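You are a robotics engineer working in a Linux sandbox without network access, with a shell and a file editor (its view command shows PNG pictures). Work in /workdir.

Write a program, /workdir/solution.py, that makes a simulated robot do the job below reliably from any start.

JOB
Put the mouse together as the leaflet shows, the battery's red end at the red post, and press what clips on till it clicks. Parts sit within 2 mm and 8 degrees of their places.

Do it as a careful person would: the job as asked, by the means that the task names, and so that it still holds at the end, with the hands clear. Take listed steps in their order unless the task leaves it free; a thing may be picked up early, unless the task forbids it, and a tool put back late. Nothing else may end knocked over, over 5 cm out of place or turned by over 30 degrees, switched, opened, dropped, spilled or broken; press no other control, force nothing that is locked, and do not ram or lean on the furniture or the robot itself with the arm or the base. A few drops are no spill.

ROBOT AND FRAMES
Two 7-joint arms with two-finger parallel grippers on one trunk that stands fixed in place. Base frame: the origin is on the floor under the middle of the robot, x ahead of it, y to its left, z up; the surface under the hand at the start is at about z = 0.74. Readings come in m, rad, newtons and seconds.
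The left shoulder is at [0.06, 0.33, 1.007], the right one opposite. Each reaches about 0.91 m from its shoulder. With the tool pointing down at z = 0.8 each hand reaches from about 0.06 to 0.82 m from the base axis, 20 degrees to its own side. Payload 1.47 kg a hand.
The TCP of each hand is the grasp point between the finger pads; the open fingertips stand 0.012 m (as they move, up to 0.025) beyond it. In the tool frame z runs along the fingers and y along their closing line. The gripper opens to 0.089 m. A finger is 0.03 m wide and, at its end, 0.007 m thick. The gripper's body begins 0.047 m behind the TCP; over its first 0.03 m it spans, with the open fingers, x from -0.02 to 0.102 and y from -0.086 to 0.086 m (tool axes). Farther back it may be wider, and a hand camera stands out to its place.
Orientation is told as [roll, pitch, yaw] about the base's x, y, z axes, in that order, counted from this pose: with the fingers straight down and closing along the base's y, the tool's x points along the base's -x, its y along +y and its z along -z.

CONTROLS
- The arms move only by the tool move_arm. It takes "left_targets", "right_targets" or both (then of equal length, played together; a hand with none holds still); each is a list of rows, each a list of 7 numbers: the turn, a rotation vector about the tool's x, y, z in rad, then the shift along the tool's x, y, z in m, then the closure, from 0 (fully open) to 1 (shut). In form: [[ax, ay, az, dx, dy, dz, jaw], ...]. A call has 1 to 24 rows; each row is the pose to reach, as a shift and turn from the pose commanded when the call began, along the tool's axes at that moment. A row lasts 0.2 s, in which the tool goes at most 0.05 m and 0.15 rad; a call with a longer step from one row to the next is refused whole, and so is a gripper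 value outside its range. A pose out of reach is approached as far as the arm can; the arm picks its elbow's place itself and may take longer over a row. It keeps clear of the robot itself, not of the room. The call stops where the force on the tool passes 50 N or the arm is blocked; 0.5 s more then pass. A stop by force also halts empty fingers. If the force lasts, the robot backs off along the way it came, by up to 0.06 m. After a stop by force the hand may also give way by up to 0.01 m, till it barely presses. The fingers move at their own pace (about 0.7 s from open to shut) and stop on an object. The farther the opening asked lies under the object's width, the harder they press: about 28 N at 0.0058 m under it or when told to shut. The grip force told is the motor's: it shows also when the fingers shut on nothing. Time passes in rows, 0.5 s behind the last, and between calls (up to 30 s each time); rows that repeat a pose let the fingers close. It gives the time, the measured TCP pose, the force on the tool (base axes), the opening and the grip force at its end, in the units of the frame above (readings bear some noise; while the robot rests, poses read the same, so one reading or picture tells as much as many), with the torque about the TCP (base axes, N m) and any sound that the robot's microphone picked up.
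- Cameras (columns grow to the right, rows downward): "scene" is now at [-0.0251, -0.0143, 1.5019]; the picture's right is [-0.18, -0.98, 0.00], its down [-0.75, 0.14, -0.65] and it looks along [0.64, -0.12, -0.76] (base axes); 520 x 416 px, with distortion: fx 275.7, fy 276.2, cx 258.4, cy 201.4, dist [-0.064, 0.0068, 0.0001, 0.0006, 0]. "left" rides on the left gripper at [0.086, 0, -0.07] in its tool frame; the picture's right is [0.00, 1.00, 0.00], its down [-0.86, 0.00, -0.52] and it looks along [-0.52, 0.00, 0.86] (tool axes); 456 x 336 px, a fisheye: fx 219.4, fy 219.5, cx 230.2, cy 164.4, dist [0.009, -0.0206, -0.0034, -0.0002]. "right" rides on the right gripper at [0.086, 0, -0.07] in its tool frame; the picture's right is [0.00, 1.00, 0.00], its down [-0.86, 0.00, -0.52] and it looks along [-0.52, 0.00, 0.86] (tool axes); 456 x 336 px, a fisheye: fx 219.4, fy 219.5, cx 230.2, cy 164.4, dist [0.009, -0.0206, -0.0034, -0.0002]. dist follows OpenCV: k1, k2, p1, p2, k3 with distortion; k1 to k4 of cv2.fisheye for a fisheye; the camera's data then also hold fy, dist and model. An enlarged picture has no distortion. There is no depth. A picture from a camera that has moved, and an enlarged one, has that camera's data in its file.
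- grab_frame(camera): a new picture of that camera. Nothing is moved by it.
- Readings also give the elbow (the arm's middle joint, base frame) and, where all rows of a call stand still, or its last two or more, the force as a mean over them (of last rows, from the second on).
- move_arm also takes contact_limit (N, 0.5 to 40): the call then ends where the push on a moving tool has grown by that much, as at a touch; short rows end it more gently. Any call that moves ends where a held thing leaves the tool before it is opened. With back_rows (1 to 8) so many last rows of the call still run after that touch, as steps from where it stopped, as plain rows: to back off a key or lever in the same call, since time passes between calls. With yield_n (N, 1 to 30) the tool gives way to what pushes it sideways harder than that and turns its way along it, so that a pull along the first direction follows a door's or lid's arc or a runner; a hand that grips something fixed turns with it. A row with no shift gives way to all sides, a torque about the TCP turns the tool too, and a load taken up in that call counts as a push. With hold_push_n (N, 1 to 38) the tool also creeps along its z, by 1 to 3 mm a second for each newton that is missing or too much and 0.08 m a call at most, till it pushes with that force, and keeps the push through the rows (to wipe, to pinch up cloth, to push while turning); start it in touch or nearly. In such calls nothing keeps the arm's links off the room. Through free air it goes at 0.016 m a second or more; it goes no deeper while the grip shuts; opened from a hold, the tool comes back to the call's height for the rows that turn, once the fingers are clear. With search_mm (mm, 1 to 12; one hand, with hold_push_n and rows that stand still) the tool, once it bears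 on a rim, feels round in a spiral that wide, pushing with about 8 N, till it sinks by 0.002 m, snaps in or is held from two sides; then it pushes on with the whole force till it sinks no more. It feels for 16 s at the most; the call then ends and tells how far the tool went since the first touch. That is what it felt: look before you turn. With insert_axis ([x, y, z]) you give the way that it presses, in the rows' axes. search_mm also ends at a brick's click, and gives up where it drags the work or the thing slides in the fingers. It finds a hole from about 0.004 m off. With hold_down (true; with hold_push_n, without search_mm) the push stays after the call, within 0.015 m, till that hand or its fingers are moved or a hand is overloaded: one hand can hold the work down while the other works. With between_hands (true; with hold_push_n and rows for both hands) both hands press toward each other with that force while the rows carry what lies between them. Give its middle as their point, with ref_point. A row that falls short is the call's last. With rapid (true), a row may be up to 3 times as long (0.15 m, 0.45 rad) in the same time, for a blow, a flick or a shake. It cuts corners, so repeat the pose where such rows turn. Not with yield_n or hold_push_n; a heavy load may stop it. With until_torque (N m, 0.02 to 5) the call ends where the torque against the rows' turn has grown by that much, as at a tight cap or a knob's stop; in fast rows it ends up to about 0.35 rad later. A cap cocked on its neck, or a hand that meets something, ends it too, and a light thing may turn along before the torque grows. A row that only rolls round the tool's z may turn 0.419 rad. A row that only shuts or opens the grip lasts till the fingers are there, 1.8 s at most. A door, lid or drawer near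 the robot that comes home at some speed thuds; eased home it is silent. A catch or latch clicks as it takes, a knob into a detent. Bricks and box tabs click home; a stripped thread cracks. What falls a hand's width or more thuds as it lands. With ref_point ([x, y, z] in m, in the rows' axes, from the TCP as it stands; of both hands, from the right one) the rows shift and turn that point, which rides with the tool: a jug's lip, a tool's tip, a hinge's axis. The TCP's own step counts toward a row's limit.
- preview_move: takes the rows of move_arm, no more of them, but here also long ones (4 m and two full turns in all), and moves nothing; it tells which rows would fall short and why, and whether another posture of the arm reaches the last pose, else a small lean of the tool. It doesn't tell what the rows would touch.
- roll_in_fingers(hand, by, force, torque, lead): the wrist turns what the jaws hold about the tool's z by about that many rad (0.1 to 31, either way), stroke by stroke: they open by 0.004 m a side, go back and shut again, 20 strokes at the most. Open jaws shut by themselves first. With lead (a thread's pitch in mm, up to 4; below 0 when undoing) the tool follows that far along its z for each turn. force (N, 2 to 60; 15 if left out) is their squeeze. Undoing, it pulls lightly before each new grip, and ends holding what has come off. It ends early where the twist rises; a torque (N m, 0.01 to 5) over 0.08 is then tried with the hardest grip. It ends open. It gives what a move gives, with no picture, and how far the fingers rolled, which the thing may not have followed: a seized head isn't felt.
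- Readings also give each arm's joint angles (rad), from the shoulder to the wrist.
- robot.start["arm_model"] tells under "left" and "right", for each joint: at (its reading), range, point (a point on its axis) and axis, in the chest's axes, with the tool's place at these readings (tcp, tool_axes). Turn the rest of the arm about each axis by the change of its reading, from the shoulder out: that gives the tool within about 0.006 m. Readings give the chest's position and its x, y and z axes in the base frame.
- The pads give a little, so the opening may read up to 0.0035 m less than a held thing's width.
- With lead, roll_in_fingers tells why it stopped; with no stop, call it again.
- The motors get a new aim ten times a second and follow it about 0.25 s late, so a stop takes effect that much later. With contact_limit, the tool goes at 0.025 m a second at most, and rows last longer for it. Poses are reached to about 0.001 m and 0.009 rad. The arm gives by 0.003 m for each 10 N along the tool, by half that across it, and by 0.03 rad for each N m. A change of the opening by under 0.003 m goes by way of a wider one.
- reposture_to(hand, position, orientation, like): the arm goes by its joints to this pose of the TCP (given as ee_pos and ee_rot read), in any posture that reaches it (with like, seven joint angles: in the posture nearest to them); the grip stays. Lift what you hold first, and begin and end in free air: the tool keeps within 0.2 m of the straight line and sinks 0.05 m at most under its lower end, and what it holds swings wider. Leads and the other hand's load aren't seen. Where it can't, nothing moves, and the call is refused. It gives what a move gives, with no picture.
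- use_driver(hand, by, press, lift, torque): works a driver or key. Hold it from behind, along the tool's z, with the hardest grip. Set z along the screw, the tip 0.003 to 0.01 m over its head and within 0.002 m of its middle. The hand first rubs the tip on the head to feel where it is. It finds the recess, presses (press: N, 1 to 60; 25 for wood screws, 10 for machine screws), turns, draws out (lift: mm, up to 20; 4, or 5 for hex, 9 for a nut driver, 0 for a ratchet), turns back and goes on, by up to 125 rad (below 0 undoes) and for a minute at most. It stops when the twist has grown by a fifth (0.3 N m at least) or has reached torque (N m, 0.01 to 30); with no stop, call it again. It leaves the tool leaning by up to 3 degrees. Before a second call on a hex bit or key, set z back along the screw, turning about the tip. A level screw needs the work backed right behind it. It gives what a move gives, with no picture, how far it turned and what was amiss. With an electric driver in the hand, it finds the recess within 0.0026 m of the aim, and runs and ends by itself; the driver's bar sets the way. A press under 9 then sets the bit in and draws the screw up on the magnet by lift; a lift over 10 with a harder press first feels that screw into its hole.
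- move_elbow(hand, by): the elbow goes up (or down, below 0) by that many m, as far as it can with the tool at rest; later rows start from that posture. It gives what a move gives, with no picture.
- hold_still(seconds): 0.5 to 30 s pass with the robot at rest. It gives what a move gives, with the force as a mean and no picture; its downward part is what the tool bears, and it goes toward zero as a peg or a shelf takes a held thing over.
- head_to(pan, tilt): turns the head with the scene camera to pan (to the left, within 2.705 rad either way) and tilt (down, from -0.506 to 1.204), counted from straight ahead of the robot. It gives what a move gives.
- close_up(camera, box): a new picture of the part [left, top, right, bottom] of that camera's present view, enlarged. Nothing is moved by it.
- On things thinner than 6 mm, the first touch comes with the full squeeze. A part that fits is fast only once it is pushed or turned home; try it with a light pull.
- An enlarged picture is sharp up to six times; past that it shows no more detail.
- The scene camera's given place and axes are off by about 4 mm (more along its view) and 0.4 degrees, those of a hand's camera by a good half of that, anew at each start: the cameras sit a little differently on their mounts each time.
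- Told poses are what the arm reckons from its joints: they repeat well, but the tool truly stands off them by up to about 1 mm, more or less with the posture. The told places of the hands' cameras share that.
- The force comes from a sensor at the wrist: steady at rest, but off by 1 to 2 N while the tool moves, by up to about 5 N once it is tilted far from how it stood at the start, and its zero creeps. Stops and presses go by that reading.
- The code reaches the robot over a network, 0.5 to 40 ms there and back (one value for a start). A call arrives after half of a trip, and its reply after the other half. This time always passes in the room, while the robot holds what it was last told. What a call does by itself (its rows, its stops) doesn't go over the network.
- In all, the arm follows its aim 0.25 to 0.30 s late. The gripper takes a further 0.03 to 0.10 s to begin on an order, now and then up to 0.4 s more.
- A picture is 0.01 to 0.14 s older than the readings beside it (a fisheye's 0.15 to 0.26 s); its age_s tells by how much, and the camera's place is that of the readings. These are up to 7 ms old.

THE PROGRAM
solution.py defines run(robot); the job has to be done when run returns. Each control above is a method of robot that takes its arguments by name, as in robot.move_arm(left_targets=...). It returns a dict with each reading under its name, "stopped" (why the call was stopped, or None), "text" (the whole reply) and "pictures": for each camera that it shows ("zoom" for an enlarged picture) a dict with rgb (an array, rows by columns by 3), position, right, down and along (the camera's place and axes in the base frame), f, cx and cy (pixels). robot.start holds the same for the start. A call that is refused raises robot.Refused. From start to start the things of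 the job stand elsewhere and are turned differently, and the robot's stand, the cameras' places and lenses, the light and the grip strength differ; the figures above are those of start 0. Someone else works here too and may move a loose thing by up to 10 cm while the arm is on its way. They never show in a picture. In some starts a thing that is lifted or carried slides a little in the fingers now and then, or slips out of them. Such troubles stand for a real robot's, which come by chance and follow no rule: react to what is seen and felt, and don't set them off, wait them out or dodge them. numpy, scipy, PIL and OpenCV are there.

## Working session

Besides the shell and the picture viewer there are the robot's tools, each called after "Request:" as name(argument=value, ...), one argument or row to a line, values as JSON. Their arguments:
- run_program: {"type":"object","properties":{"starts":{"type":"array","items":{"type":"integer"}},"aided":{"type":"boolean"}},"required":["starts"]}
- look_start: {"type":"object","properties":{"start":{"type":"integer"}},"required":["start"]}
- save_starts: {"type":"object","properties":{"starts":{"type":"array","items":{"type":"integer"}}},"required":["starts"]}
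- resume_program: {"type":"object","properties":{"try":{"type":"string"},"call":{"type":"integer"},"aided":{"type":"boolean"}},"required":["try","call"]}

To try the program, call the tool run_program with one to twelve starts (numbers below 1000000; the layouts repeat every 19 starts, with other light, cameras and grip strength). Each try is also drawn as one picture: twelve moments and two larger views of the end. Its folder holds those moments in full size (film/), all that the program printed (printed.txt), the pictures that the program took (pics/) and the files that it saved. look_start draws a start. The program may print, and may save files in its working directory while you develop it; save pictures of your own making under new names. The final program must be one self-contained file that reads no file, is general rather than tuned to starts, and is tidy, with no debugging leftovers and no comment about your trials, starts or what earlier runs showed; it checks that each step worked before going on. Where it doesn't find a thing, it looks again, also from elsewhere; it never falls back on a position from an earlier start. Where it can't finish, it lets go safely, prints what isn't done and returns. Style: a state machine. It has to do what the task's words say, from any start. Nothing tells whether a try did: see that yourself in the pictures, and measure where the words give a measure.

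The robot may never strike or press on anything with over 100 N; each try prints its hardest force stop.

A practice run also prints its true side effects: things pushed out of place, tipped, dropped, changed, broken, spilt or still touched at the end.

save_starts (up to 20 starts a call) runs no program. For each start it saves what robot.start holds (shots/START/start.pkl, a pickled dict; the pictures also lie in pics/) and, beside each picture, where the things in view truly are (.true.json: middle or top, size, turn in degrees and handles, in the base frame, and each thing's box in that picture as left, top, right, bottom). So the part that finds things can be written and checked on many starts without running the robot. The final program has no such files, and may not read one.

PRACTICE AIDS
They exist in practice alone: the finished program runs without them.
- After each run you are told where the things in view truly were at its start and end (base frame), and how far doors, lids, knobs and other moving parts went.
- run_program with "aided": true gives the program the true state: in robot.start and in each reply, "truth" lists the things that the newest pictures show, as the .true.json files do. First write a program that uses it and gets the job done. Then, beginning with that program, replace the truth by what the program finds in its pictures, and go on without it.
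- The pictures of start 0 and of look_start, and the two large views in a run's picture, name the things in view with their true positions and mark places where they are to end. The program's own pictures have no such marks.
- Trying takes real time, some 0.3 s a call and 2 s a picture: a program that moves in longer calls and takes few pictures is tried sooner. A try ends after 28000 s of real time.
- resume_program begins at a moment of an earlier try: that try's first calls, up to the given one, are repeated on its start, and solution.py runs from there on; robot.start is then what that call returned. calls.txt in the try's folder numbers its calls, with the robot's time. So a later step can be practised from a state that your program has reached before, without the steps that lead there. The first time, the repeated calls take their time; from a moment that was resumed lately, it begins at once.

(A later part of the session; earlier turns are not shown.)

```bash
cd /workdir && wc -l src/*.py && cat src/a_geometry.py
```

```text
  252 src/a_geometry.py
  206 src/b_models.py
  230 src/c_arm.py
  296 src/d_vision.py
  220 src/e_world.py
  208 src/f_looking.py
  204 src/g_planner.py
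   30 src/h_steps.py
 1646 total
"""Assembles the wireless mouse of the leaflet with two arms.

Every part is found with the hand cameras by fitting its shape to the edges of
several enlarged pictures.  A planner picks a grip that clears the neighbours
both where the part lies and where it belongs; a part that lies the wrong way up
or out of reach is set down and taken again first.  A state machine runs the
steps, and each step is checked before the next begins.

Lengths are in millimetres, except in the calls to the robot.
"""
import collections
import functools
import itertools

import cv2
import numpy as np
from scipy.interpolate import CubicSpline
from scipy.ndimage import minimum_filter1d
from scipy.spatial import ConvexHull, cKDTree
from scipy.spatial.transform import Rotation

# ---------------------------------------------------------------- geometry

DEG = np.pi / 180
EX, EY, EZ = np.eye(3)


def unit(v):
    v = np.asarray(v, float)
    return v / np.maximum(np.linalg.norm(v, axis=-1, keepdims=True), 1e-12)


def wrap(angle):
    return (angle + np.pi) % (2 * np.pi) - np.pi


def rot(vector):
    return cv2.Rodrigues(np.asarray(vector, float))[0]


def rotvec(matrix):
    return Rotation.from_matrix(matrix[:3, :3]).as_rotvec()


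def angle_of(matrix):
    return np.arccos(np.clip((np.trace(matrix[:3, :3]) - 1) / 2, -1, 1))


def frame(rotation=None, origin=(0, 0, 0)):
    pose = np.eye(4)
    if rotation is not None:
        pose[:3, :3] = rotation
    pose[:3, 3] = origin
    return pose


def shift(x=0., y=0., z=0.):
    return frame(None, (x, y, z))


def turn(axis, angle):
    return frame(rot(np.asarray(axis, float) * angle))


def inverse(pose):
    return frame(pose[:3, :3].T, -pose[:3, :3].T @ pose[:3, 3])


def apply(pose, points):
    return np.asarray(points, float) @ pose[:3, :3].T + pose[:3, 3]


def moved(pose, by):
    return shift(*by) @ pose


def twisted(pose, vector, about):
    """The pose turned by a rotation vector about a point."""
    about = np.asarray(about, float)
    return shift(*about) @ frame(rot(vector)) @ shift(*-about) @ pose


def blend(a, b, share):
    return frame(rot(share * rotvec(b @ inverse(a))) @ a[:3, :3], a[:3, 3] + share * (b[:3, 3] - a[:3, 3]))


def turn_between(a, b):
    """The shortest rotation vector that takes direction a to direction b."""
    a, b = unit(a), unit(b)
    axis = np.cross(a, b)
    if np.linalg.norm(axis) < 1e-9 and a @ b < 0:
        axis = np.cross(a, EX if abs(a[0]) < 0.9 else EY)
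    return unit(axis) * np.arccos(np.clip(a @ b, -1, 1))


def all_round(count):
    """Directions spread evenly over the sphere."""
    k = np.arange(count) + 0.5
    z = 1 - 2 * k / count
    return np.c_[np.sqrt(1 - z * z) * np.cos(2.39996 * k), np.sqrt(1 - z * z) * np.sin(2.39996 * k), z]


# ---------------------------------------------------------------- meshes

UNSEEN = -1  # paint of faces whose edges are not to be looked for
NO_RIM = -1


def ring(outline, z):
    return np.c_[outline, np.full(len(outline), z)]


def circle(radius, x=0., y=0., count=32):
    a = np.arange(count) * 2 * np.pi / count
    return np.c_[x + radius * np.cos(a), y + radius * np.sin(a)]


def oblong(half_x, half_y, x=0., y=0., corner=0.):
    signs = np.array([[1, 1], [-1, 1], [-1, -1], [1, -1]])
    if not corner:
        return signs * [half_x, half_y] + [x, y]
    arcs = [(k + np.linspace(0, 1, 5)) * np.pi / 2 for k in range(4)]
    return np.vstack([s * [half_x - corner, half_y - corner] + corner * np.c_[np.cos(a), np.sin(a)]
                      for s, a in zip(signs, arcs)]) + [x, y]


def loft(rings, paints=0, caps=None, pose=None):
    """A closed surface through rings of equal point count: (points, triangles, paint of each triangle)."""
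    n, bands = len(rings[0]), len(rings) - 1
    paints = np.broadcast_to(paints if np.ndim(paints) == 2 else np.reshape(paints, (-1, 1)), (bands, n))
    caps = (paints[0, 0], paints[-1, 0]) if caps is None else caps
    i = np.arange(n)
    j = (i + 1) % n
    triangles, paint = [], []
    for k in range(bands):
        a, b = k * n, (k + 1) * n
        triangles += [np.c_[a + i, a + j, b + j], np.c_[a + i, b + j, b + i]]
        paint += 2 * list(paints[k])
    m = np.arange(1, n // 2 + 1)
    cap = np.vstack([np.c_[m - 1, m, n - m], np.c_[m, n - m - 1, n - m]])
    cap = cap[(cap[:, 0] < cap[:, 1]) & (cap[:, 1] < cap[:, 2])]
    triangles += [cap[:, ::-1], cap + bands * n]
    paint += [caps[0]] * len(cap) + [caps[1]] * len(cap)
    points, triangles = np.vstack(rings), np.vstack(triangles)
    if pose is not None:
        points = apply(pose, points)
    if np.linalg.det(points[triangles]).sum() < 0:
        triangles = triangles[:, ::-1]
    return points, triangles, np.array(paint)


def prism(outline, low, high, paint=0, pose=None):
    return loft([ring(outline, low), ring(outline, high)], paint, pose=pose)


def block(x0, x1, y0, y1, z0, z1, paint=0):
    return prism(oblong(abs(x1 - x0) / 2, abs(y1 - y0) / 2, (x0 + x1) / 2, (y0 + y1) / 2), z0, z1, paint)


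def spread_along(ends, lengths, spacing):
    """Evenly spaced points on a chain of segments, with the segment that each lies on."""
    reach = np.cumsum(lengths)
    at = np.arange(spacing / 2, reach[-1], spacing)
    k = np.searchsorted(reach, at)
    return k, ends[k, 1] + ((reach[k] - at) / lengths[k])[:, None] * (ends[k, 0] - ends[k, 1])


class Mesh:
    """Closed surfaces, and loops drawn on them, with the edges that a picture may show."""

    def __init__(self, surfaces, loops=()):
        points, triangles, paints, count = [], [], [], 0
        for p, t, paint in surfaces:
            points.append(p)
            triangles.append(t + count)
            paints.append(paint)
            count += len(p)
        self.triangles, self.paint = np.vstack(triangles), np.concatenate(paints)
        ends = self.triangles[:, [0, 1, 1, 2, 2, 0]].reshape(-1, 2)
        order = np.argsort(ends.min(1) * count + ends.max(1), kind='stable')
        edges, sides = ends[order[::2]], order.reshape(-1, 2) // 3
        drawn = []
        for loop in loops:
            i = count + np.arange(len(loop))
            drawn.append(np.c_[i, np.roll(i, -1)])
            points.append(loop)
            count += len(loop)
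        self.points = np.vstack(points).astype(float)
        a, b, c = self.points[self.triangles].transpose(1, 0, 2)
        self.normals = unit(np.cross(b - a, c - a))
        keep = (self.paint[sides] != UNSEEN).all(1)
        self.edges, self.sides = edges[keep], sides[keep]
        bend = (self.normals[self.sides[:, 0]] * self.normals[self.sides[:, 1]]).sum(1)
        self.crease = (bend < np.cos(35 * DEG)) | (self.paint[self.sides[:, 0]] != self.paint[self.sides[:, 1]])
        self.drawn = np.vstack(drawn) if drawn else np.zeros((0, 2), int)
        self.centre = (self.points.min(0) + self.points.max(0)) / 2
        self.radius = np.linalg.norm(self.points - self.centre, axis=1).max()
        self.hull = self.points[ConvexHull(self.points).vertices]
        self.sketches = {}

    def facing(self, eye):
        return ((eye - self.points[self.triangles[:, 0]]) * self.normals).sum(1) > 0

    def hides(self, points, eye, slack=0.4):
        """Which points lie behind the mesh as seen from the eye (all in the mesh's frame)."""
        hidden = np.zeros(len(points), bool)
        if not len(points):
            return hidden
        axes = rot(turn_between(EZ, points.mean(0) - eye))
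        faces, rays = ((self.points - eye) @ axes)[self.triangles[self.facing(eye)]], (points - eye) @ axes
        flat, x, y = faces[..., :2] / np.maximum(faces[..., 2:], 1e-3), *(rays[:, :2] / np.maximum(rays[:, 2:], 1e-3)).T[..., None]
        unbounded = 1e9 * (faces[..., 2].min(1, keepdims=True) < 1)
        low, high = flat.min(1) - unbounded, flat.max(1) + unbounded
        i, f = np.nonzero((x >= low[:, 0]) & (x <= high[:, 0]) & (y >= low[:, 1]) & (y <= high[:, 1]))
        planes = np.cross(faces[:, [2, 0, 1]], faces[:, [1, 2, 0]])
        parts = (planes[f] * rays[i, None]).sum(2)
        volumes = (planes[:, 0] * faces[:, 0]).sum(1)
        hidden[i[(parts > 0).all(1) & (volumes[f] < parts.sum(1) * (1 - slack / np.abs(rays[i, 2])))]] = True
        return hidden

    def outline(self, eye, spacing):
        """Evenly spread points on the edges seen from the eye, their directions, and for a rim the paint within it."""
        front = self.facing(eye)[self.sides]
        rim = front[:, 0] != front[:, 1]
        shown = rim | (self.crease & front[:, 0])
        ends = np.where(front[:, :1], self.edges, self.edges[:, ::-1])
        ends = self.points[np.vstack([ends[shown], self.drawn])]
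        paint = np.where(rim, self.paint[np.where(front[:, 0], *self.sides.T)], NO_RIM)
        paint = np.r_[paint[shown], np.full(len(self.drawn), NO_RIM)]
        length = np.linalg.norm(unit(ends[:, 1] - eye) - unit(ends[:, 0] - eye), axis=1)
        k, points = spread_along(ends, length, spacing)
        seen = ~self.hides(points, eye)
        return points[seen], unit(ends[k, 1] - ends[k, 0])[seen], paint[k][seen]

    def sketch(self, eye):
        """A rough outline, remembered for each direction of view."""
        key = tuple(np.round(unit(eye - self.centre) * 6).astype(int))
        if key not in self.sketches:
            direction = unit(np.add(key, (0.02, 0.03, 0.01)))
            self.sketches[key] = self.outline(self.centre + 20 * self.radius * direction, 1 / 200)
        return self.sketches[key]

    def cloud(self, spacing=1.):
        """Points on the surface, so far apart, and close together along its creases."""
        a, b, c = self.points[self.triangles].transpose(1, 0, 2)
        area = np.cumsum(np.linalg.norm(np.cross(b - a, c - a), axis=1) / 2)
        k = np.searchsorted(area, np.arange(0.5, area[-1], spacing ** 2))
        u, v = (np.arange(len(k))[:, None] * [0.7548777, 0.5698403] % 1).T
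        u, v = np.where(u + v > 1, [1 - u, 1 - v], [u, v])[..., None]
        ends = self.points[self.edges[self.crease]]
        creases = spread_along(ends, np.linalg.norm(ends[:, 1] - ends[:, 0], axis=1), min(0.6 * spacing, 1.5))[1]
        return np.vstack([a[k] + u * (b - a)[k] + v * (c - a)[k], creases])
```

```bash
cd /workdir && cat src/b_models.py
```

```text
# ---------------------------------------------------------------- the parts

# A paint is a range of log(red / green), log(blue / green) and log(brightness against the mat).
PAINTS = {
    'pink': ((0.50, 0.95), (0.03, 0.35), (-1.0, 0.8)),
    'red': ((0.80, 1.60), (-0.45, 0.00), (-0.8, 0.8)),
    'blue': ((-0.90, -0.25), (0.40, 1.00), (-0.9, 0.7)),
    'yellow': ((0.12, 0.35), (-1.90, -1.00), (-0.6, 0.8)),
    'brass': ((-0.08, 0.35), (-1.40, -0.50), (-0.8, 0.8)),
    'green': ((-0.90, -0.48), (-0.60, -0.32), (-0.7, 0.3)),
    'grey': ((-0.05, 0.04), (-0.01, 0.07), (-0.7, 0.3)),
    'white': ((-0.06, 0.05), (-0.18, 0.01), (-0.35, 0.8)),
    'black': ((-0.12, 0.10), (-0.16, 0.12), (-3.0, -0.9)),
}
UPRIGHT = [(0, 0, -1)]
ON_EDGE = turn(EX, 90 * DEG)


class Kind:
    """A sort of thing: its shape and paints, where fingers can pinch it and which sides it rests on."""

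    def __init__(self, name, surfaces, loops=(), bulk=(), paints=(), pinches=(), downs=UPRIGHT, axis=EZ, folds=1,
                 flip=None, marks=(), layings=((-EZ, -EZ, 0.),), tube=None):
        self.name, self.surfaces, self.mesh, self.pinches = name, surfaces, Mesh(surfaces, loops), pinches
        self.paints, self.marks, self.tube = paints, marks, tube
        self.layings = [(unit(down), unit(rest), cost) for down, rest, cost in layings]
        self.cloud = Mesh([*surfaces, *bulk]).cloud()
        self.sparse = self.cloud[np.unique(np.round(self.cloud * 5 / self.mesh.radius), axis=0, return_index=True)[1]]
        self.sparse = np.vstack([self.sparse, self.mesh.hull])
        self.walls = ConvexHull(self.sparse).equations
        self.downs, self.axis, self.round = unit(downs), axis, folds > 2
        self.symmetries = [turn(axis, 2 * np.pi * k / folds) for k in range(folds)]
        if flip is not None:
            self.symmetries += [pose @ turn(flip, np.pi) for pose in self.symmetries]

    def folds_about(self, down):
        """How often the thing looks the same in a full turn about the vertical while this side is down."""
        return sum(np.linalg.norm(same[:3, :3] @ down - down) < 0.01 for same in self.symmetries)

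    def nearest(self, pose, to):
        """The pose that looks the same as this one and is turned least from the other."""
        if self.round:
            pose = min((pose @ same for same in self.symmetries), key=lambda p: angle_of(inverse(to) @ p))
            return frame(rot(turn_between(to[:3, :3] @ self.axis, pose[:3, :3] @ self.axis)) @ to[:3, :3], pose[:3, 3])
        return min((pose @ same for same in self.symmetries), key=lambda p: angle_of(inverse(to) @ p))

    def levelled(self, pose):
        """The pose of a round part, rolled so that its first pinch is level."""
        axis = pose[:3, :3] @ self.axis
        if not self.round or abs(axis[2]) > 0.99:
            return pose
        across, level = pose[:3, :3] @ next(a for a, _ in self.pinches if a @ self.axis == 0), np.cross(axis, EZ)
        return pose @ turn(self.axis, np.arctan2(np.cross(across, level) @ axis, across @ level))

    def apart(self, pose, other):
        """Distance between the middles and angle between the attitudes of two poses."""
        pose = self.nearest(pose, other)
        middles = apply(pose, self.mesh.centre), apply(other, self.mesh.centre)
        return np.linalg.norm(middles[0] - middles[1]), angle_of(inverse(other) @ pose)

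    def alike(self, pose, other):
        distance, angle = self.apart(pose, other)
        return distance < 0.3 * self.mesh.radius and angle < 20 * DEG

    def depth(self, points):
        """How deep points, given in the thing's frame, lie inside its hull."""
        return -(points @ self.walls[:, :3].T + self.walls[:, 3]).max(1)


def pinch(axis, x, y, z):
    """The two faces of a box across an axis, as points; a single number stands for plus and minus that."""
    spans = [span if np.ndim(span) else (-span, span) for span in (x, y, z)]
    lines = [np.linspace(low, high, 1 + int(min(np.ceil(high - low), 12))) for low, high in spans]
    return axis, [np.array(list(itertools.product(*[[spans[k][end]] if axis[k] else lines[k] for k in range(3)])))
                  for end in (0, 1)]


def turned(profile, paints=0, x=0., y=0., count=24, pose=None):
    return loft([ring(circle(radius, x, y, count), z) for radius, z in profile], paints, pose=pose)


def rounded(half_x, half_y, corner, profile):
    return loft([ring(oblong(half_x - inset, half_y - inset, corner=corner - inset / 2), z) for inset, z in profile])


def arc(a, b, power, start, end, count):
    angles = np.linspace(start, end, count)
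    rays = np.c_[np.cos(angles), np.sin(angles)]
    return rays * [a, b] * (np.abs(rays) ** power).sum(1, keepdims=True) ** (-1 / power)


def pocket(shape):
    return loft([ring(shape(grown), z) for grown, z in ((1.3, 3.5), (1.3, 9), (1, 9), (0.73, 9), (0, 8.27), (0, 4))],
                [UNSEEN, UNSEEN, 0, 0, 0], caps=(UNSEEN, 0))


def fork(x, y, paint=0):
    prong = np.array([[5, 11.5], [5, 16.3], [3.16, 16.3], [1.83, 14.2], [1.83, 11.5]])
    return [block(x - 5, x + 5, y - 1.53, y + 1.53, 0, 11.5, paint)] + [
        prism(prong * [side, 1] + [x, 0], -y - 1.53, -y + 1.53, paint, ON_EDGE) for side in (1, -1)]


def make_base():
    plate, sole = (arc(a, b, 2.78, 0, 2 * np.pi, 65)[:-1] for a, b in ((56.2, 25.2), (59.9, 29)))
    nose = np.array([[51, 17], [51, 19.3], [55, 17], [58, 12.8], [60, 4], [57, 4]])
    surfaces = [block(4.1, 6.6, -4, 4, 9, 15.9), block(-49.25, -47.2, -4, 4, 9, 14.35),
                prism(nose, -7.2, 7.2, UNSEEN, ON_EDGE), prism(sole, 0, 3.4, UNSEEN),
                pocket(lambda e: oblong(25.6 + e, 7.4 + e, -21.5)), pocket(lambda e: oblong(6.26 + e, 8.26 + e, 17)),
                pocket(lambda e: oblong(6.26 + e, 2.5 + e, -29, 14))]
    for side in (1, -1):
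        surfaces += [block(-25, 25, side * 29.56, side * 37.4, 0, 3.35), block(side * 60.6, side * 68.43, -11, 11, 0, 3.35),
                     turned([(2.2, 9), (2.2, 17.95), (1.2, 19.1)], 0, 14.5, side * 15, 16),
                     pocket(lambda e: circle(6.26 + e, -5, side * 17))]
    bulk = [prism(plate, 4, 9), prism(sole, 0, 4), prism(nose, -7.2, 7.2, pose=ON_EDGE)]
    return Kind('base', surfaces, [ring(plate, 9)], bulk)


def make_circuit_board():
    surfaces = [prism(np.array([[-21, -21], [7, -21], [21, -14], [21, 14], [7, 21], [-21, 21]]), 0, 1.55)]
    loops = [ring(oblong(4, 5.45, -12.1), 1.55)]
    for side in (1, -1):
        surfaces += fork(10, side * 5.3, 1) + [loft([
            ring(oblong(6.63 + grown, 3.12 + grown, 3.95, side * 13.03), z)
            for grown, z in ((1.55, 1.55), (1.55, 4.6), (0.82, 4.6), (0, 3.78), (0, 1.56))], 1)]
        loops.append(ring(circle(2.5, -14.6, side * 15, 24), 1.55))
    return Kind('circuit board', surfaces, loops, paints=['green'], downs=UPRIGHT + [(-0.5, 0, 1)],
                pinches=[pinch(EY, (5, 15), 6.83, (2, 13)), pinch(EY, (-21, 7), 21, (0, 1.55))])


def make_cover(colour, side):
    share = np.linspace(0, 1, 13)
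    stations = 8.55 + 49.4 * np.sin(share * 0.45 * np.pi) / np.sin(0.45 * np.pi)
    sizes = CubicSpline(np.linspace(0, 1, 5), [(29, 31.8), (28.06, 27.2), (25.07, 21.53), (19.63, 15.78), (12.76, 9.4)])
    rings = []
    for x, size in zip(stations, sizes(share)):
        walls = [arc(a, b, 2.62, 0, np.arctan2((1 - (7.65 / a) ** 2.62) ** (1 / 2.62), 7.65 / a), 10)
                 for a, b in (size, size - 1.88)]
        rings.append(np.c_[np.full(20, x), np.vstack([walls[0], walls[1][::-1]])] * [1, side, 1])
    tube = turned([(2.35, 7.2), (2.35, 6.7), (3.62, 6.7), (3.62, 25)], 1, 14.5, side * 15, 16)
    usual = -0.07, -0.986 * side, -0.154
    return Kind(f'{colour} cover', [loft(rings, [[0] * 10 + [1] * 9 + [0]]), tube], paints=[colour, 'black'],
                pinches=[(EX, [rings[0], rings[-1]])],
                downs=[usual, (0.23, 0.77 * side, 0.6)], tube=np.array([14.5, side * 15, 0]),
                layings=[(usual, usual, 0.), ((0, -0.7 * side, 0.7), usual, 3.)])


def make_palm_shell():
    rings = []
    for x in 8.4 - 68.26 * np.sin(np.linspace(0, np.pi / 2, 14)):
        u = x / 60
        a = 29.08 * (1 - abs(u) ** 2.71) ** (1 / 2.71)
        b = (32.86 - 6.31 * u - 0.57 * u * u) * (1 - abs(u) ** 2.16) ** (1 / 2.16)
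        walls = arc(a, b, 2.62, 0, np.pi, 21), arc(max(a - 1.9, 1), max(b - 1.9, 0.5), 2.62, np.pi, 0, 21)
        rings.append(np.c_[np.full(42, x), np.vstack(walls)])
    return Kind('palm shell', [loft(rings, [[0] * 21 + [1] * 20 + [0]])], paints=['pink', 'black'],
                pinches=[pinch(EY, (-18, 8), 29, (0, 8))],
                downs=UPRIGHT + [(-0.1, 0, 1), (1, 0, 0)])


ALL_SIDES = UPRIGHT + [EX, EY, EZ]
BASE = make_base()
RECEIVER = Kind('receiver', [block(-6, 6, -2.1, 2.1, 0, 9.9, 1),
                             rounded(7, 3.05, 1.1, [(0.8, 9.9), (0, 10.7), (0, 16.2), (0.8, 17)])],
                paints=['blue'], downs=UPRIGHT + [(1, 0, -0.09), (0, 1, -0.09), EZ], folds=2,
                pinches=[pinch(EY, 6, 3.05, (10.7, 16.2)), pinch(EX, 7, 2, (10.7, 16.2)), pinch(EZ, 6, 2.1, (0, 17))])
BATTERY = Kind('battery', [turned([(6.95, -24.75), (6.95, 12.2), (6.95, 23.3), (2.5, 23.3), (2.5, 24.75)], [0, 1, 2, 2],
                                  pose=turn(EY, 90 * DEG))],
               paints=['black', 'red'], axis=EX, folds=12, pinches=[pinch(EY, (-24, 23), 6.95, 0), pinch(EX, 24.75, 1.5, 1.5)])
WEIGHT = Kind('weight', [turned([(5.3, -8.5), (6, -7.8), (6, 7.8), (5.3, 8.5)])], paints=['brass'],
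              downs=UPRIGHT + [EY], folds=12, flip=EX, pinches=[pinch(EX, 6, 0, 7.8), pinch(EZ, 3.5, 3.5, 8.5)])
LENS = Kind('lens', [block(-6, 6, -8, 8, 0, 4.1), block(-3.4, 3.4, -4.95, 4.95, 4.1, 13.4)], paints=['yellow'],
            downs=UPRIGHT + [(1, 0, 0.28), (0, 1, 0.33), EZ], folds=2,
            pinches=[pinch(EY, 3.4, 4.95, (4.1, 13.4)), pinch(EX, 3.4, 4.95, (4.1, 13.4)),
                     pinch(EY, 6, 8, (0, 4.1)), pinch(EX, 6, 8, (0, 4.1)), pinch(EZ, 3.4, 4.95, (0, 13.4))])
CIRCUIT_BOARD = make_circuit_board()
SWITCH = Kind('microswitch', [block(-6.35, 6.35, -2.85, 2.85, 0, 9), block(-1.3, 1.3, -0.7, 0.7, 9, 9.5)],
              paints=['red'], marks=[((0, 0, 9.3), (0, 0, 1), 'white')], downs=ALL_SIDES, folds=2,
              pinches=[pinch(axis, 6.35, 2.85, (0, 9)) for axis in (EX, EY, EZ)])
WHEEL = Kind('scroll wheel', [turned([(9.35, -3.3), (10, -2.7), (10, 2.7), (9.35, 3.3)], count=36, pose=ON_EDGE),
                              turned([(1.5, -6.9), (1.5, 6.9)], count=12, pose=ON_EDGE)],
             paints=['grey'], downs=UPRIGHT + [(0, 1, -0.45)], axis=EY, folds=12, flip=EZ,
             pinches=[(EY, [apply(ON_EDGE, ring(circle(9.3), z)) for z in (3.3, -3.3)]), pinch(EX, 10, 2.7, 0)])
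BUTTON = Kind('speed button', [rounded(6.55, 7.25, 2.1, [(0, 0), (0, 7.2), (0.4, 7.6), (0, 8), (0, 23.05), (1.05, 24.1)])],
              [ring(oblong(4.4, 5.9), 0)], paints=['white'], downs=ALL_SIDES, folds=2,
              pinches=[pinch(EY, 4.5, 7.25, (0, 23)), pinch(EX, 6.55, 5.2, (0, 23)), pinch(EZ, 5, 6, (0, 24.1))])
PINK_COVER, GREY_COVER, PALM_SHELL = make_cover('pink', 1), make_cover('grey', -1), make_palm_shell()

# The project board carries the base in its middle, with the nose along x, and a few stands.
MAT = (-300, 300, -175, 115)
MAT_HEIGHT, BASKET_HEIGHT, SHIRT_HEIGHT = 11., 49., 82.
BASKETS = [(-616, -319, -206, 36), (319, 616, -206, 36)]
LEAFLET_WIDTH, LEAFLET_LENGTH, LEAFLET_SLOPE = 422., 302., 62 * DEG
PROJECT_BOARD = Mesh([block(*MAT, -MAT_HEIGHT, 0)])
LEAFLET = Mesh([block(-LEAFLET_WIDTH / 2, LEAFLET_WIDTH / 2, 0, LEAFLET_LENGTH, -5, 0)])
LEAFLET_LEAN = shift(z=2.4 - MAT_HEIGHT) @ turn(EX, LEAFLET_SLOPE)
STAND_PIN = Kind('stand pin', [turned([(3.9, 0), (3.9, 6.6), (2.1, 6.6), (2.1, 11.9), (1.1, 13)], count=16)], folds=12)
RAIL = Kind('rail', [block(-2, 2, -17, 17, 0, 8)])
BAR = Kind('bar', [block(-14, 14, -1.3, 1.3, 0, 3)])
STANDS = [(STAND_PIN, shift(194.6, 45)), (STAND_PIN, shift(194.6, -5)), (RAIL, shift(-142, -95)), (RAIL, shift(-118, -95)),
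          (BAR, shift(-212, 78.8)), (BAR, shift(-212, 61.2)), (Kind('holder', [block(-14.8, 14.8, -9, 9, 0, 5)]), shift(-125, 70)),
          (Kind('wheel stand', fork(0, 5.3) + fork(0, -5.3)), shift(125, 65))]
ON_STANDS = {CIRCUIT_BOARD: shift(-130, -95, 8), WHEEL: shift(125, 65, 13)}
STATION = Mesh([block(*MAT, -MAT_HEIGHT, 0)] + [(apply(pose, points), triangles, paint) for kind, pose in [(BASE, shift())] + STANDS
                                               for points, triangles, paint in kind.surfaces])
```

```bash
cd /workdir && cat src/c_arm.py
```

```text
# ---------------------------------------------------------------- arms

FULL_OPENING = 88.7
MOUNT = frame(rot(EY * -31.14 * DEG) @ rot(EZ * 90 * DEG), (85.67, 0, -70.29))
FINGERS_DOWN = np.diag([1., -1., -1.])
WRIST_BEHIND, WRIST_OFFSET, STRETCH = 247., 76., 648.
EASY_JOINTS = [-3, -3, -3, -3, -2, 0.3, -2.75], [3, 3, 3, 3, 2, 3, 2.75]
PAD_HALF, PAD_SETBACK, PAD_LENGTH = 15., 2., 36.
FINGER = Mesh([prism(oblong(14.8, 19, y=-19.8, corner=2.7), -2.1, 0, pose=ON_EDGE),
               prism(oblong(16, 20.65, y=-20.35, corner=3.3), -7.1, -2.1, pose=ON_EDGE),
               block(-7.5, 7.5, 7.1, 14.3, -60, -10, UNSEEN)])


class Failure(Exception):
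    """A step did not work; the state machine decides what to do about it."""


def tip_of(opening):
    """How far the fingertips stand beyond the TCP."""
    return np.sqrt(55 ** 2 - (opening / 2 - 9) ** 2) - 29.7


def both_sides(boxes):
    """Boxes given as (half length in x, from y, to y, from z, to z) and their mirror images, as pairs of corners."""
    return np.array([[(-x, min(side * y0, side * y1), z0), (x, max(side * y0, side * y1), z1)]
                     for x, y0, y1, z0, z1 in boxes for side in (1, -1)])


def finger_boxes(narrow, wide):
    """The room that the fingers' plates and ribs take while they move between two openings."""
    tip, inner, outer = tip_of(np.clip(18, narrow, wide)), narrow / 2, wide / 2
    return both_sides([(15, inner, outer + 7.1, tip - 42, tip), (15.7, inner + 2, outer + 7.1, tip - 42, tip - 0.7),
                       (7.5, inner + 7, outer + 13.3, tip - 60, tip - 7.7)])


def hand_boxes(opening):
    """The room that the links, the body, the camera and the wrist take."""
    tip, half = tip_of(opening), opening / 2
    links = both_sides([(9, half, half + 24, tip - 60, tip - 36), (9, half, half + 38, tip - 70, tip - 47)])
    knuckles = 60 + 0.31 * opening
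    return np.concatenate([links, [[(-10, -knuckles, -100), (10, knuckles, -36 - 0.2 * opening)],
                                   [(-25, -52, -100), (25, 52, -47)], [(-38, -52, -150), (38, 52, -100)],
                                   [(-56, -16, -118), (0, 16, -80)], [(70, -16, -100), (108, 16, -62)],
                                   [(0, -16, -130), (90, 16, -85)], [(-40, -40, -290), (40, 40, -150)]]])


def corners_of(boxes):
    return np.concatenate([np.where(choice, boxes[:, 0], boxes[:, 1]) for choice in itertools.product((0, 1), repeat=3)])


def finger_poses(tool, opening):
    return [tool @ turn(EZ, side) @ shift(0, opening / 2, tip_of(opening)) for side in (0, np.pi)]


def tool_axes(heading, lean=(0, 0, 0)):
    """Fingers down with the camera toward the heading, then leant by a rotation vector."""
    return rot(lean) @ rot(EZ * heading) @ FINGERS_DOWN


class Rig:
    """The robot's controls and its latest readings."""

    def __init__(self, robot):
        self.robot, self.readings = robot, dict(robot.start)
        self.arms = [Arm(self, 'left'), Arm(self, 'right')]

    def call(self, control, **arguments):
        try:
            reply = getattr(self.robot, control)(**arguments)
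        except self.robot.Refused as refusal:
            raise Failure(f'{control} was refused: {refusal}')
        self.readings.update(reply)
        return reply

    def other(self, arm):
        return self.arms[arm is self.arms[0]]


class Arm:
    """One arm: its kinematics, its moves and its gripper."""

    def __init__(self, rig, side):
        self.rig, self.side, self.sign = rig, side, 1 if side == 'left' else -1
        start = rig.readings
        model, chest = start['arm_model'][side], np.array(start['chest axes']).T
        chest = frame(chest, 1000 * np.array(start['chest position']))
        self.zero, self.limits = np.array(model['at']), np.array(model['range'])
        self.pivots = apply(chest, 1000 * np.array(model['point']))
        self.axes = unit(np.array(model['axis']) @ chest[:3, :3].T)
        tool = Rotation.from_matrix(np.array(model['tool_axes']).T).as_matrix()
        self.tool = chest @ frame(tool, 1000 * np.array(model['tcp']))
        self.shoulder = apply(chest, (60, 330 * self.sign, 0))
        self.lens = start['pictures'][side]
        self.mount, self.bias = MOUNT, np.zeros(3)
        self.aim, self.jaw = self.pose, self.opening

    def reading(self, name):
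        return np.array(self.rig.readings[f'{self.side}_{name}'], float)

    @property
    def pose(self):
        axes = Rotation.from_euler('xyz', self.reading('ee_rot')).as_matrix() @ np.diag([-1., 1., -1.])
        return frame(axes, 1000 * self.reading('ee_pos') + self.bias)

    @property
    def opening(self):
        return 1000 * float(self.reading('opening'))

    @property
    def force(self):
        return self.reading('ft_force')

    def forward(self, joints):
        """For rows of joint angles: the tool's axes and place, and a point on each joint's axis with its direction."""
        turned, place, pivots, axes = np.tile(np.eye(3), (len(joints), 1, 1)), np.zeros((len(joints), 3)), [], []
        for pivot, axis, angle in zip(self.pivots, self.axes, (joints - self.zero).T):
            pivots.append(turned @ pivot + place)
            axes.append(turned @ axis)
            turned = turned @ Rotation.from_rotvec(np.outer(angle, axis)).as_matrix()
            place = pivots[-1] - turned @ pivot
        return turned @ self.tool[:3, :3], turned @ self.tool[:3, 3] + place, np.stack(pivots, 1), np.stack(axes, 1)

    def attitude(self, pose):
        """The tool's lean, and its spin counted from where the camera faces away from the shoulder."""
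        lean = turn_between(-EZ, pose[:3, 2])
        x = rot(-lean) @ pose[:3, 0]
        return lean, wrap(np.arctan2(x[1], x[0]) - self.bearing(pose[:3, 3] - WRIST_BEHIND * pose[:3, 2]))

    def bearing(self, point):
        return np.arctan2(point[1] - self.shoulder[1], point[0] - self.shoulder[0])

    def posed(self, position, lean, spin):
        wrist = position + WRIST_BEHIND * rot(lean) @ EZ
        return frame(tool_axes(self.bearing(wrist) + spin, lean), position)

    def slack(self, pose):
        """How much farther the arm could stretch at this pose."""
        span = pose[:3, 3] - WRIST_BEHIND * pose[:3, 2] - self.shoulder
        along = span @ pose[:3, 2]
        return STRETCH - np.hypot(along, np.sqrt(max(span @ span - along ** 2, 0)) - WRIST_OFFSET)

    def solve(self, poses):
        """Joint angles of the natural, elbow-up posture at each pose, and whether the arm can take it."""
        poses = np.reshape(poses, (-1, 4, 4))
        joints = np.array([[-self.sign * self.bearing(pose[:3, 3] - WRIST_BEHIND * pose[:3, 2]), 0.4, 0, 1.6, 0, 1.2,
                            self.sign * self.attitude(pose)[1]] for pose in poses]).reshape(-1, 7)
        busy, solved = np.array([self.slack(pose) > 2 for pose in poses], bool), np.zeros(len(poses), bool)
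        for _ in range(40):
            if not busy.any():
                break
            turned, place, pivots, axes = self.forward(joints[busy])
            twist = Rotation.from_matrix(poses[busy, :3, :3] @ turned.transpose(0, 2, 1)).as_rotvec()
            miss = np.c_[poses[busy, :3, 3] - place, 250 * twist]
            columns = np.concatenate([np.cross(axes, place[:, None] - pivots), 250 * axes], 2)
            change = (columns @ np.linalg.solve(columns.transpose(0, 2, 1) @ columns + 60 * np.eye(6), miss[..., None]))[..., 0]
            joints[busy] += change * 0.4 / np.maximum(np.abs(change).max(1, keepdims=True), 0.4)
            solved[busy] = np.linalg.norm(miss, axis=1) < 1
            busy &= ~solved
        low, high = np.maximum(self.limits[:, 0] + 0.2, EASY_JOINTS[0]), np.minimum(self.limits[:, 1] - 0.2, EASY_JOINTS[1])
        return joints, solved & ((joints > low) & (joints < high)).all(1)

    def within_reach(self, pose, slack=10):
        """The pose, drawn toward the shoulder as far as is needed to reach it."""
        while self.slack(pose) < slack:
            pose = moved(pose, 3 * unit((self.shoulder - pose[:3, 3]) * [1, 1, 0]))
        return pose

    def boxes(self, pose, opening):
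        """The boxes that hold the hand and the last joint but one, in the tool's frame."""
        toward = WRIST_OFFSET * unit(apply(inverse(pose), self.shoulder + 250 * EZ)[:2])
        joint = np.array([*toward, -WRIST_BEHIND])
        return np.concatenate([finger_boxes(opening, opening), hand_boxes(opening), [[joint - 48, joint + 48]]])

    def run(self, poses, stride=40., rest=0, **options):
        """Go through the poses in straight rows; the reason if the arm was stopped, else None."""
        rows, previous = [], self.aim
        for pose in poses:
            count = max(np.linalg.norm(pose[:3, 3] - previous[:3, 3]) / stride,
                        angle_of(inverse(previous) @ pose) / (0.13 * min(stride / 20, 1)), 1)
            rows += [blend(previous, pose, share) for share in np.linspace(0, 1, int(np.ceil(count)) + 1)[1:]]
            previous = pose
        rows += [previous] * rest
        closure = float(np.clip(1 - self.jaw / FULL_OPENING, 0, 1))
        for first in range(0, len(rows), 24):
            batch = rows[first:first + 24]
            steps = [inverse(self.aim) @ pose for pose in batch]
            targets = [[*map(float, rotvec(step)), *map(float, step[:3, 3] / 1000), closure] for step in steps]
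            reply = self.rig.call('move_arm', **{f'{self.side}_targets': targets}, **options)
            self.aim = frame(rot(rotvec(batch[-1])), batch[-1][:3, 3])
            short = np.linalg.norm(self.aim[:3, 3] - self.pose[:3, 3]) > 4 + 0.4 * np.linalg.norm(self.force)
            if reply['stopped'] or short or 'hold_push_n' in options:
                self.aim = self.pose
                return reply['stopped'] or ('the arm fell short' if 'hold_push_n' not in options else None)
        return None

    def go(self, *poses, **options):
        reason = self.run(poses, **options)
        if reason:
            raise Failure(f'{self.side} arm: {reason}')

    def way(self, start, goal, spin=None):
        """Poses from start to goal that turn the wrist the way round which its last joint allows."""
        (lean0, spin0), (lean1, spin1) = self.attitude(start), self.attitude(goal)
        spin0 = spin0 if spin is None else spin + wrap(spin0 - spin)
        count = 1 + int(max(np.linalg.norm(goal[:3, 3] - start[:3, 3]) / 36,
                            (abs(spin1 - spin0) + np.linalg.norm(lean1 - lean0)) / 0.11))
        return [self.posed(start[:3, 3] + k * (goal[:3, 3] - start[:3, 3]), lean0 + k * (lean1 - lean0),
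                           spin0 + k * (spin1 - spin0)) for k in np.arange(1, count + 1) / count]

    @property
    def spin(self):
        return self.sign * self.reading('joint angles')[6]

    def set_jaw(self, opening, rest=1):
        self.jaw = min(opening, FULL_OPENING)
        self.go(self.aim, rest=rest)

    def settle(self, pose, across=np.eye(3), within=0.3, tries=6):
        """Go to a pose; the joints move in steps, so the aim is varied until the reading is near along the given axes."""
        offset, best = np.zeros(3), (np.inf, pose)
        for k in range(tries):
            self.go(moved(pose, offset), stride=15, rest=2)
            miss = across.T @ across @ (self.pose[:3, 3] - pose[:3, 3])
            if np.linalg.norm(miss) < within:
                return
            best = min(best, (np.linalg.norm(miss), self.aim), key=lambda entry: entry[0])
            offset = np.clip(0.6 * (offset - miss) + 0.35 * all_round(tries)[k], -0.8, 0.8)
        self.go(best[1], rest=2)
```

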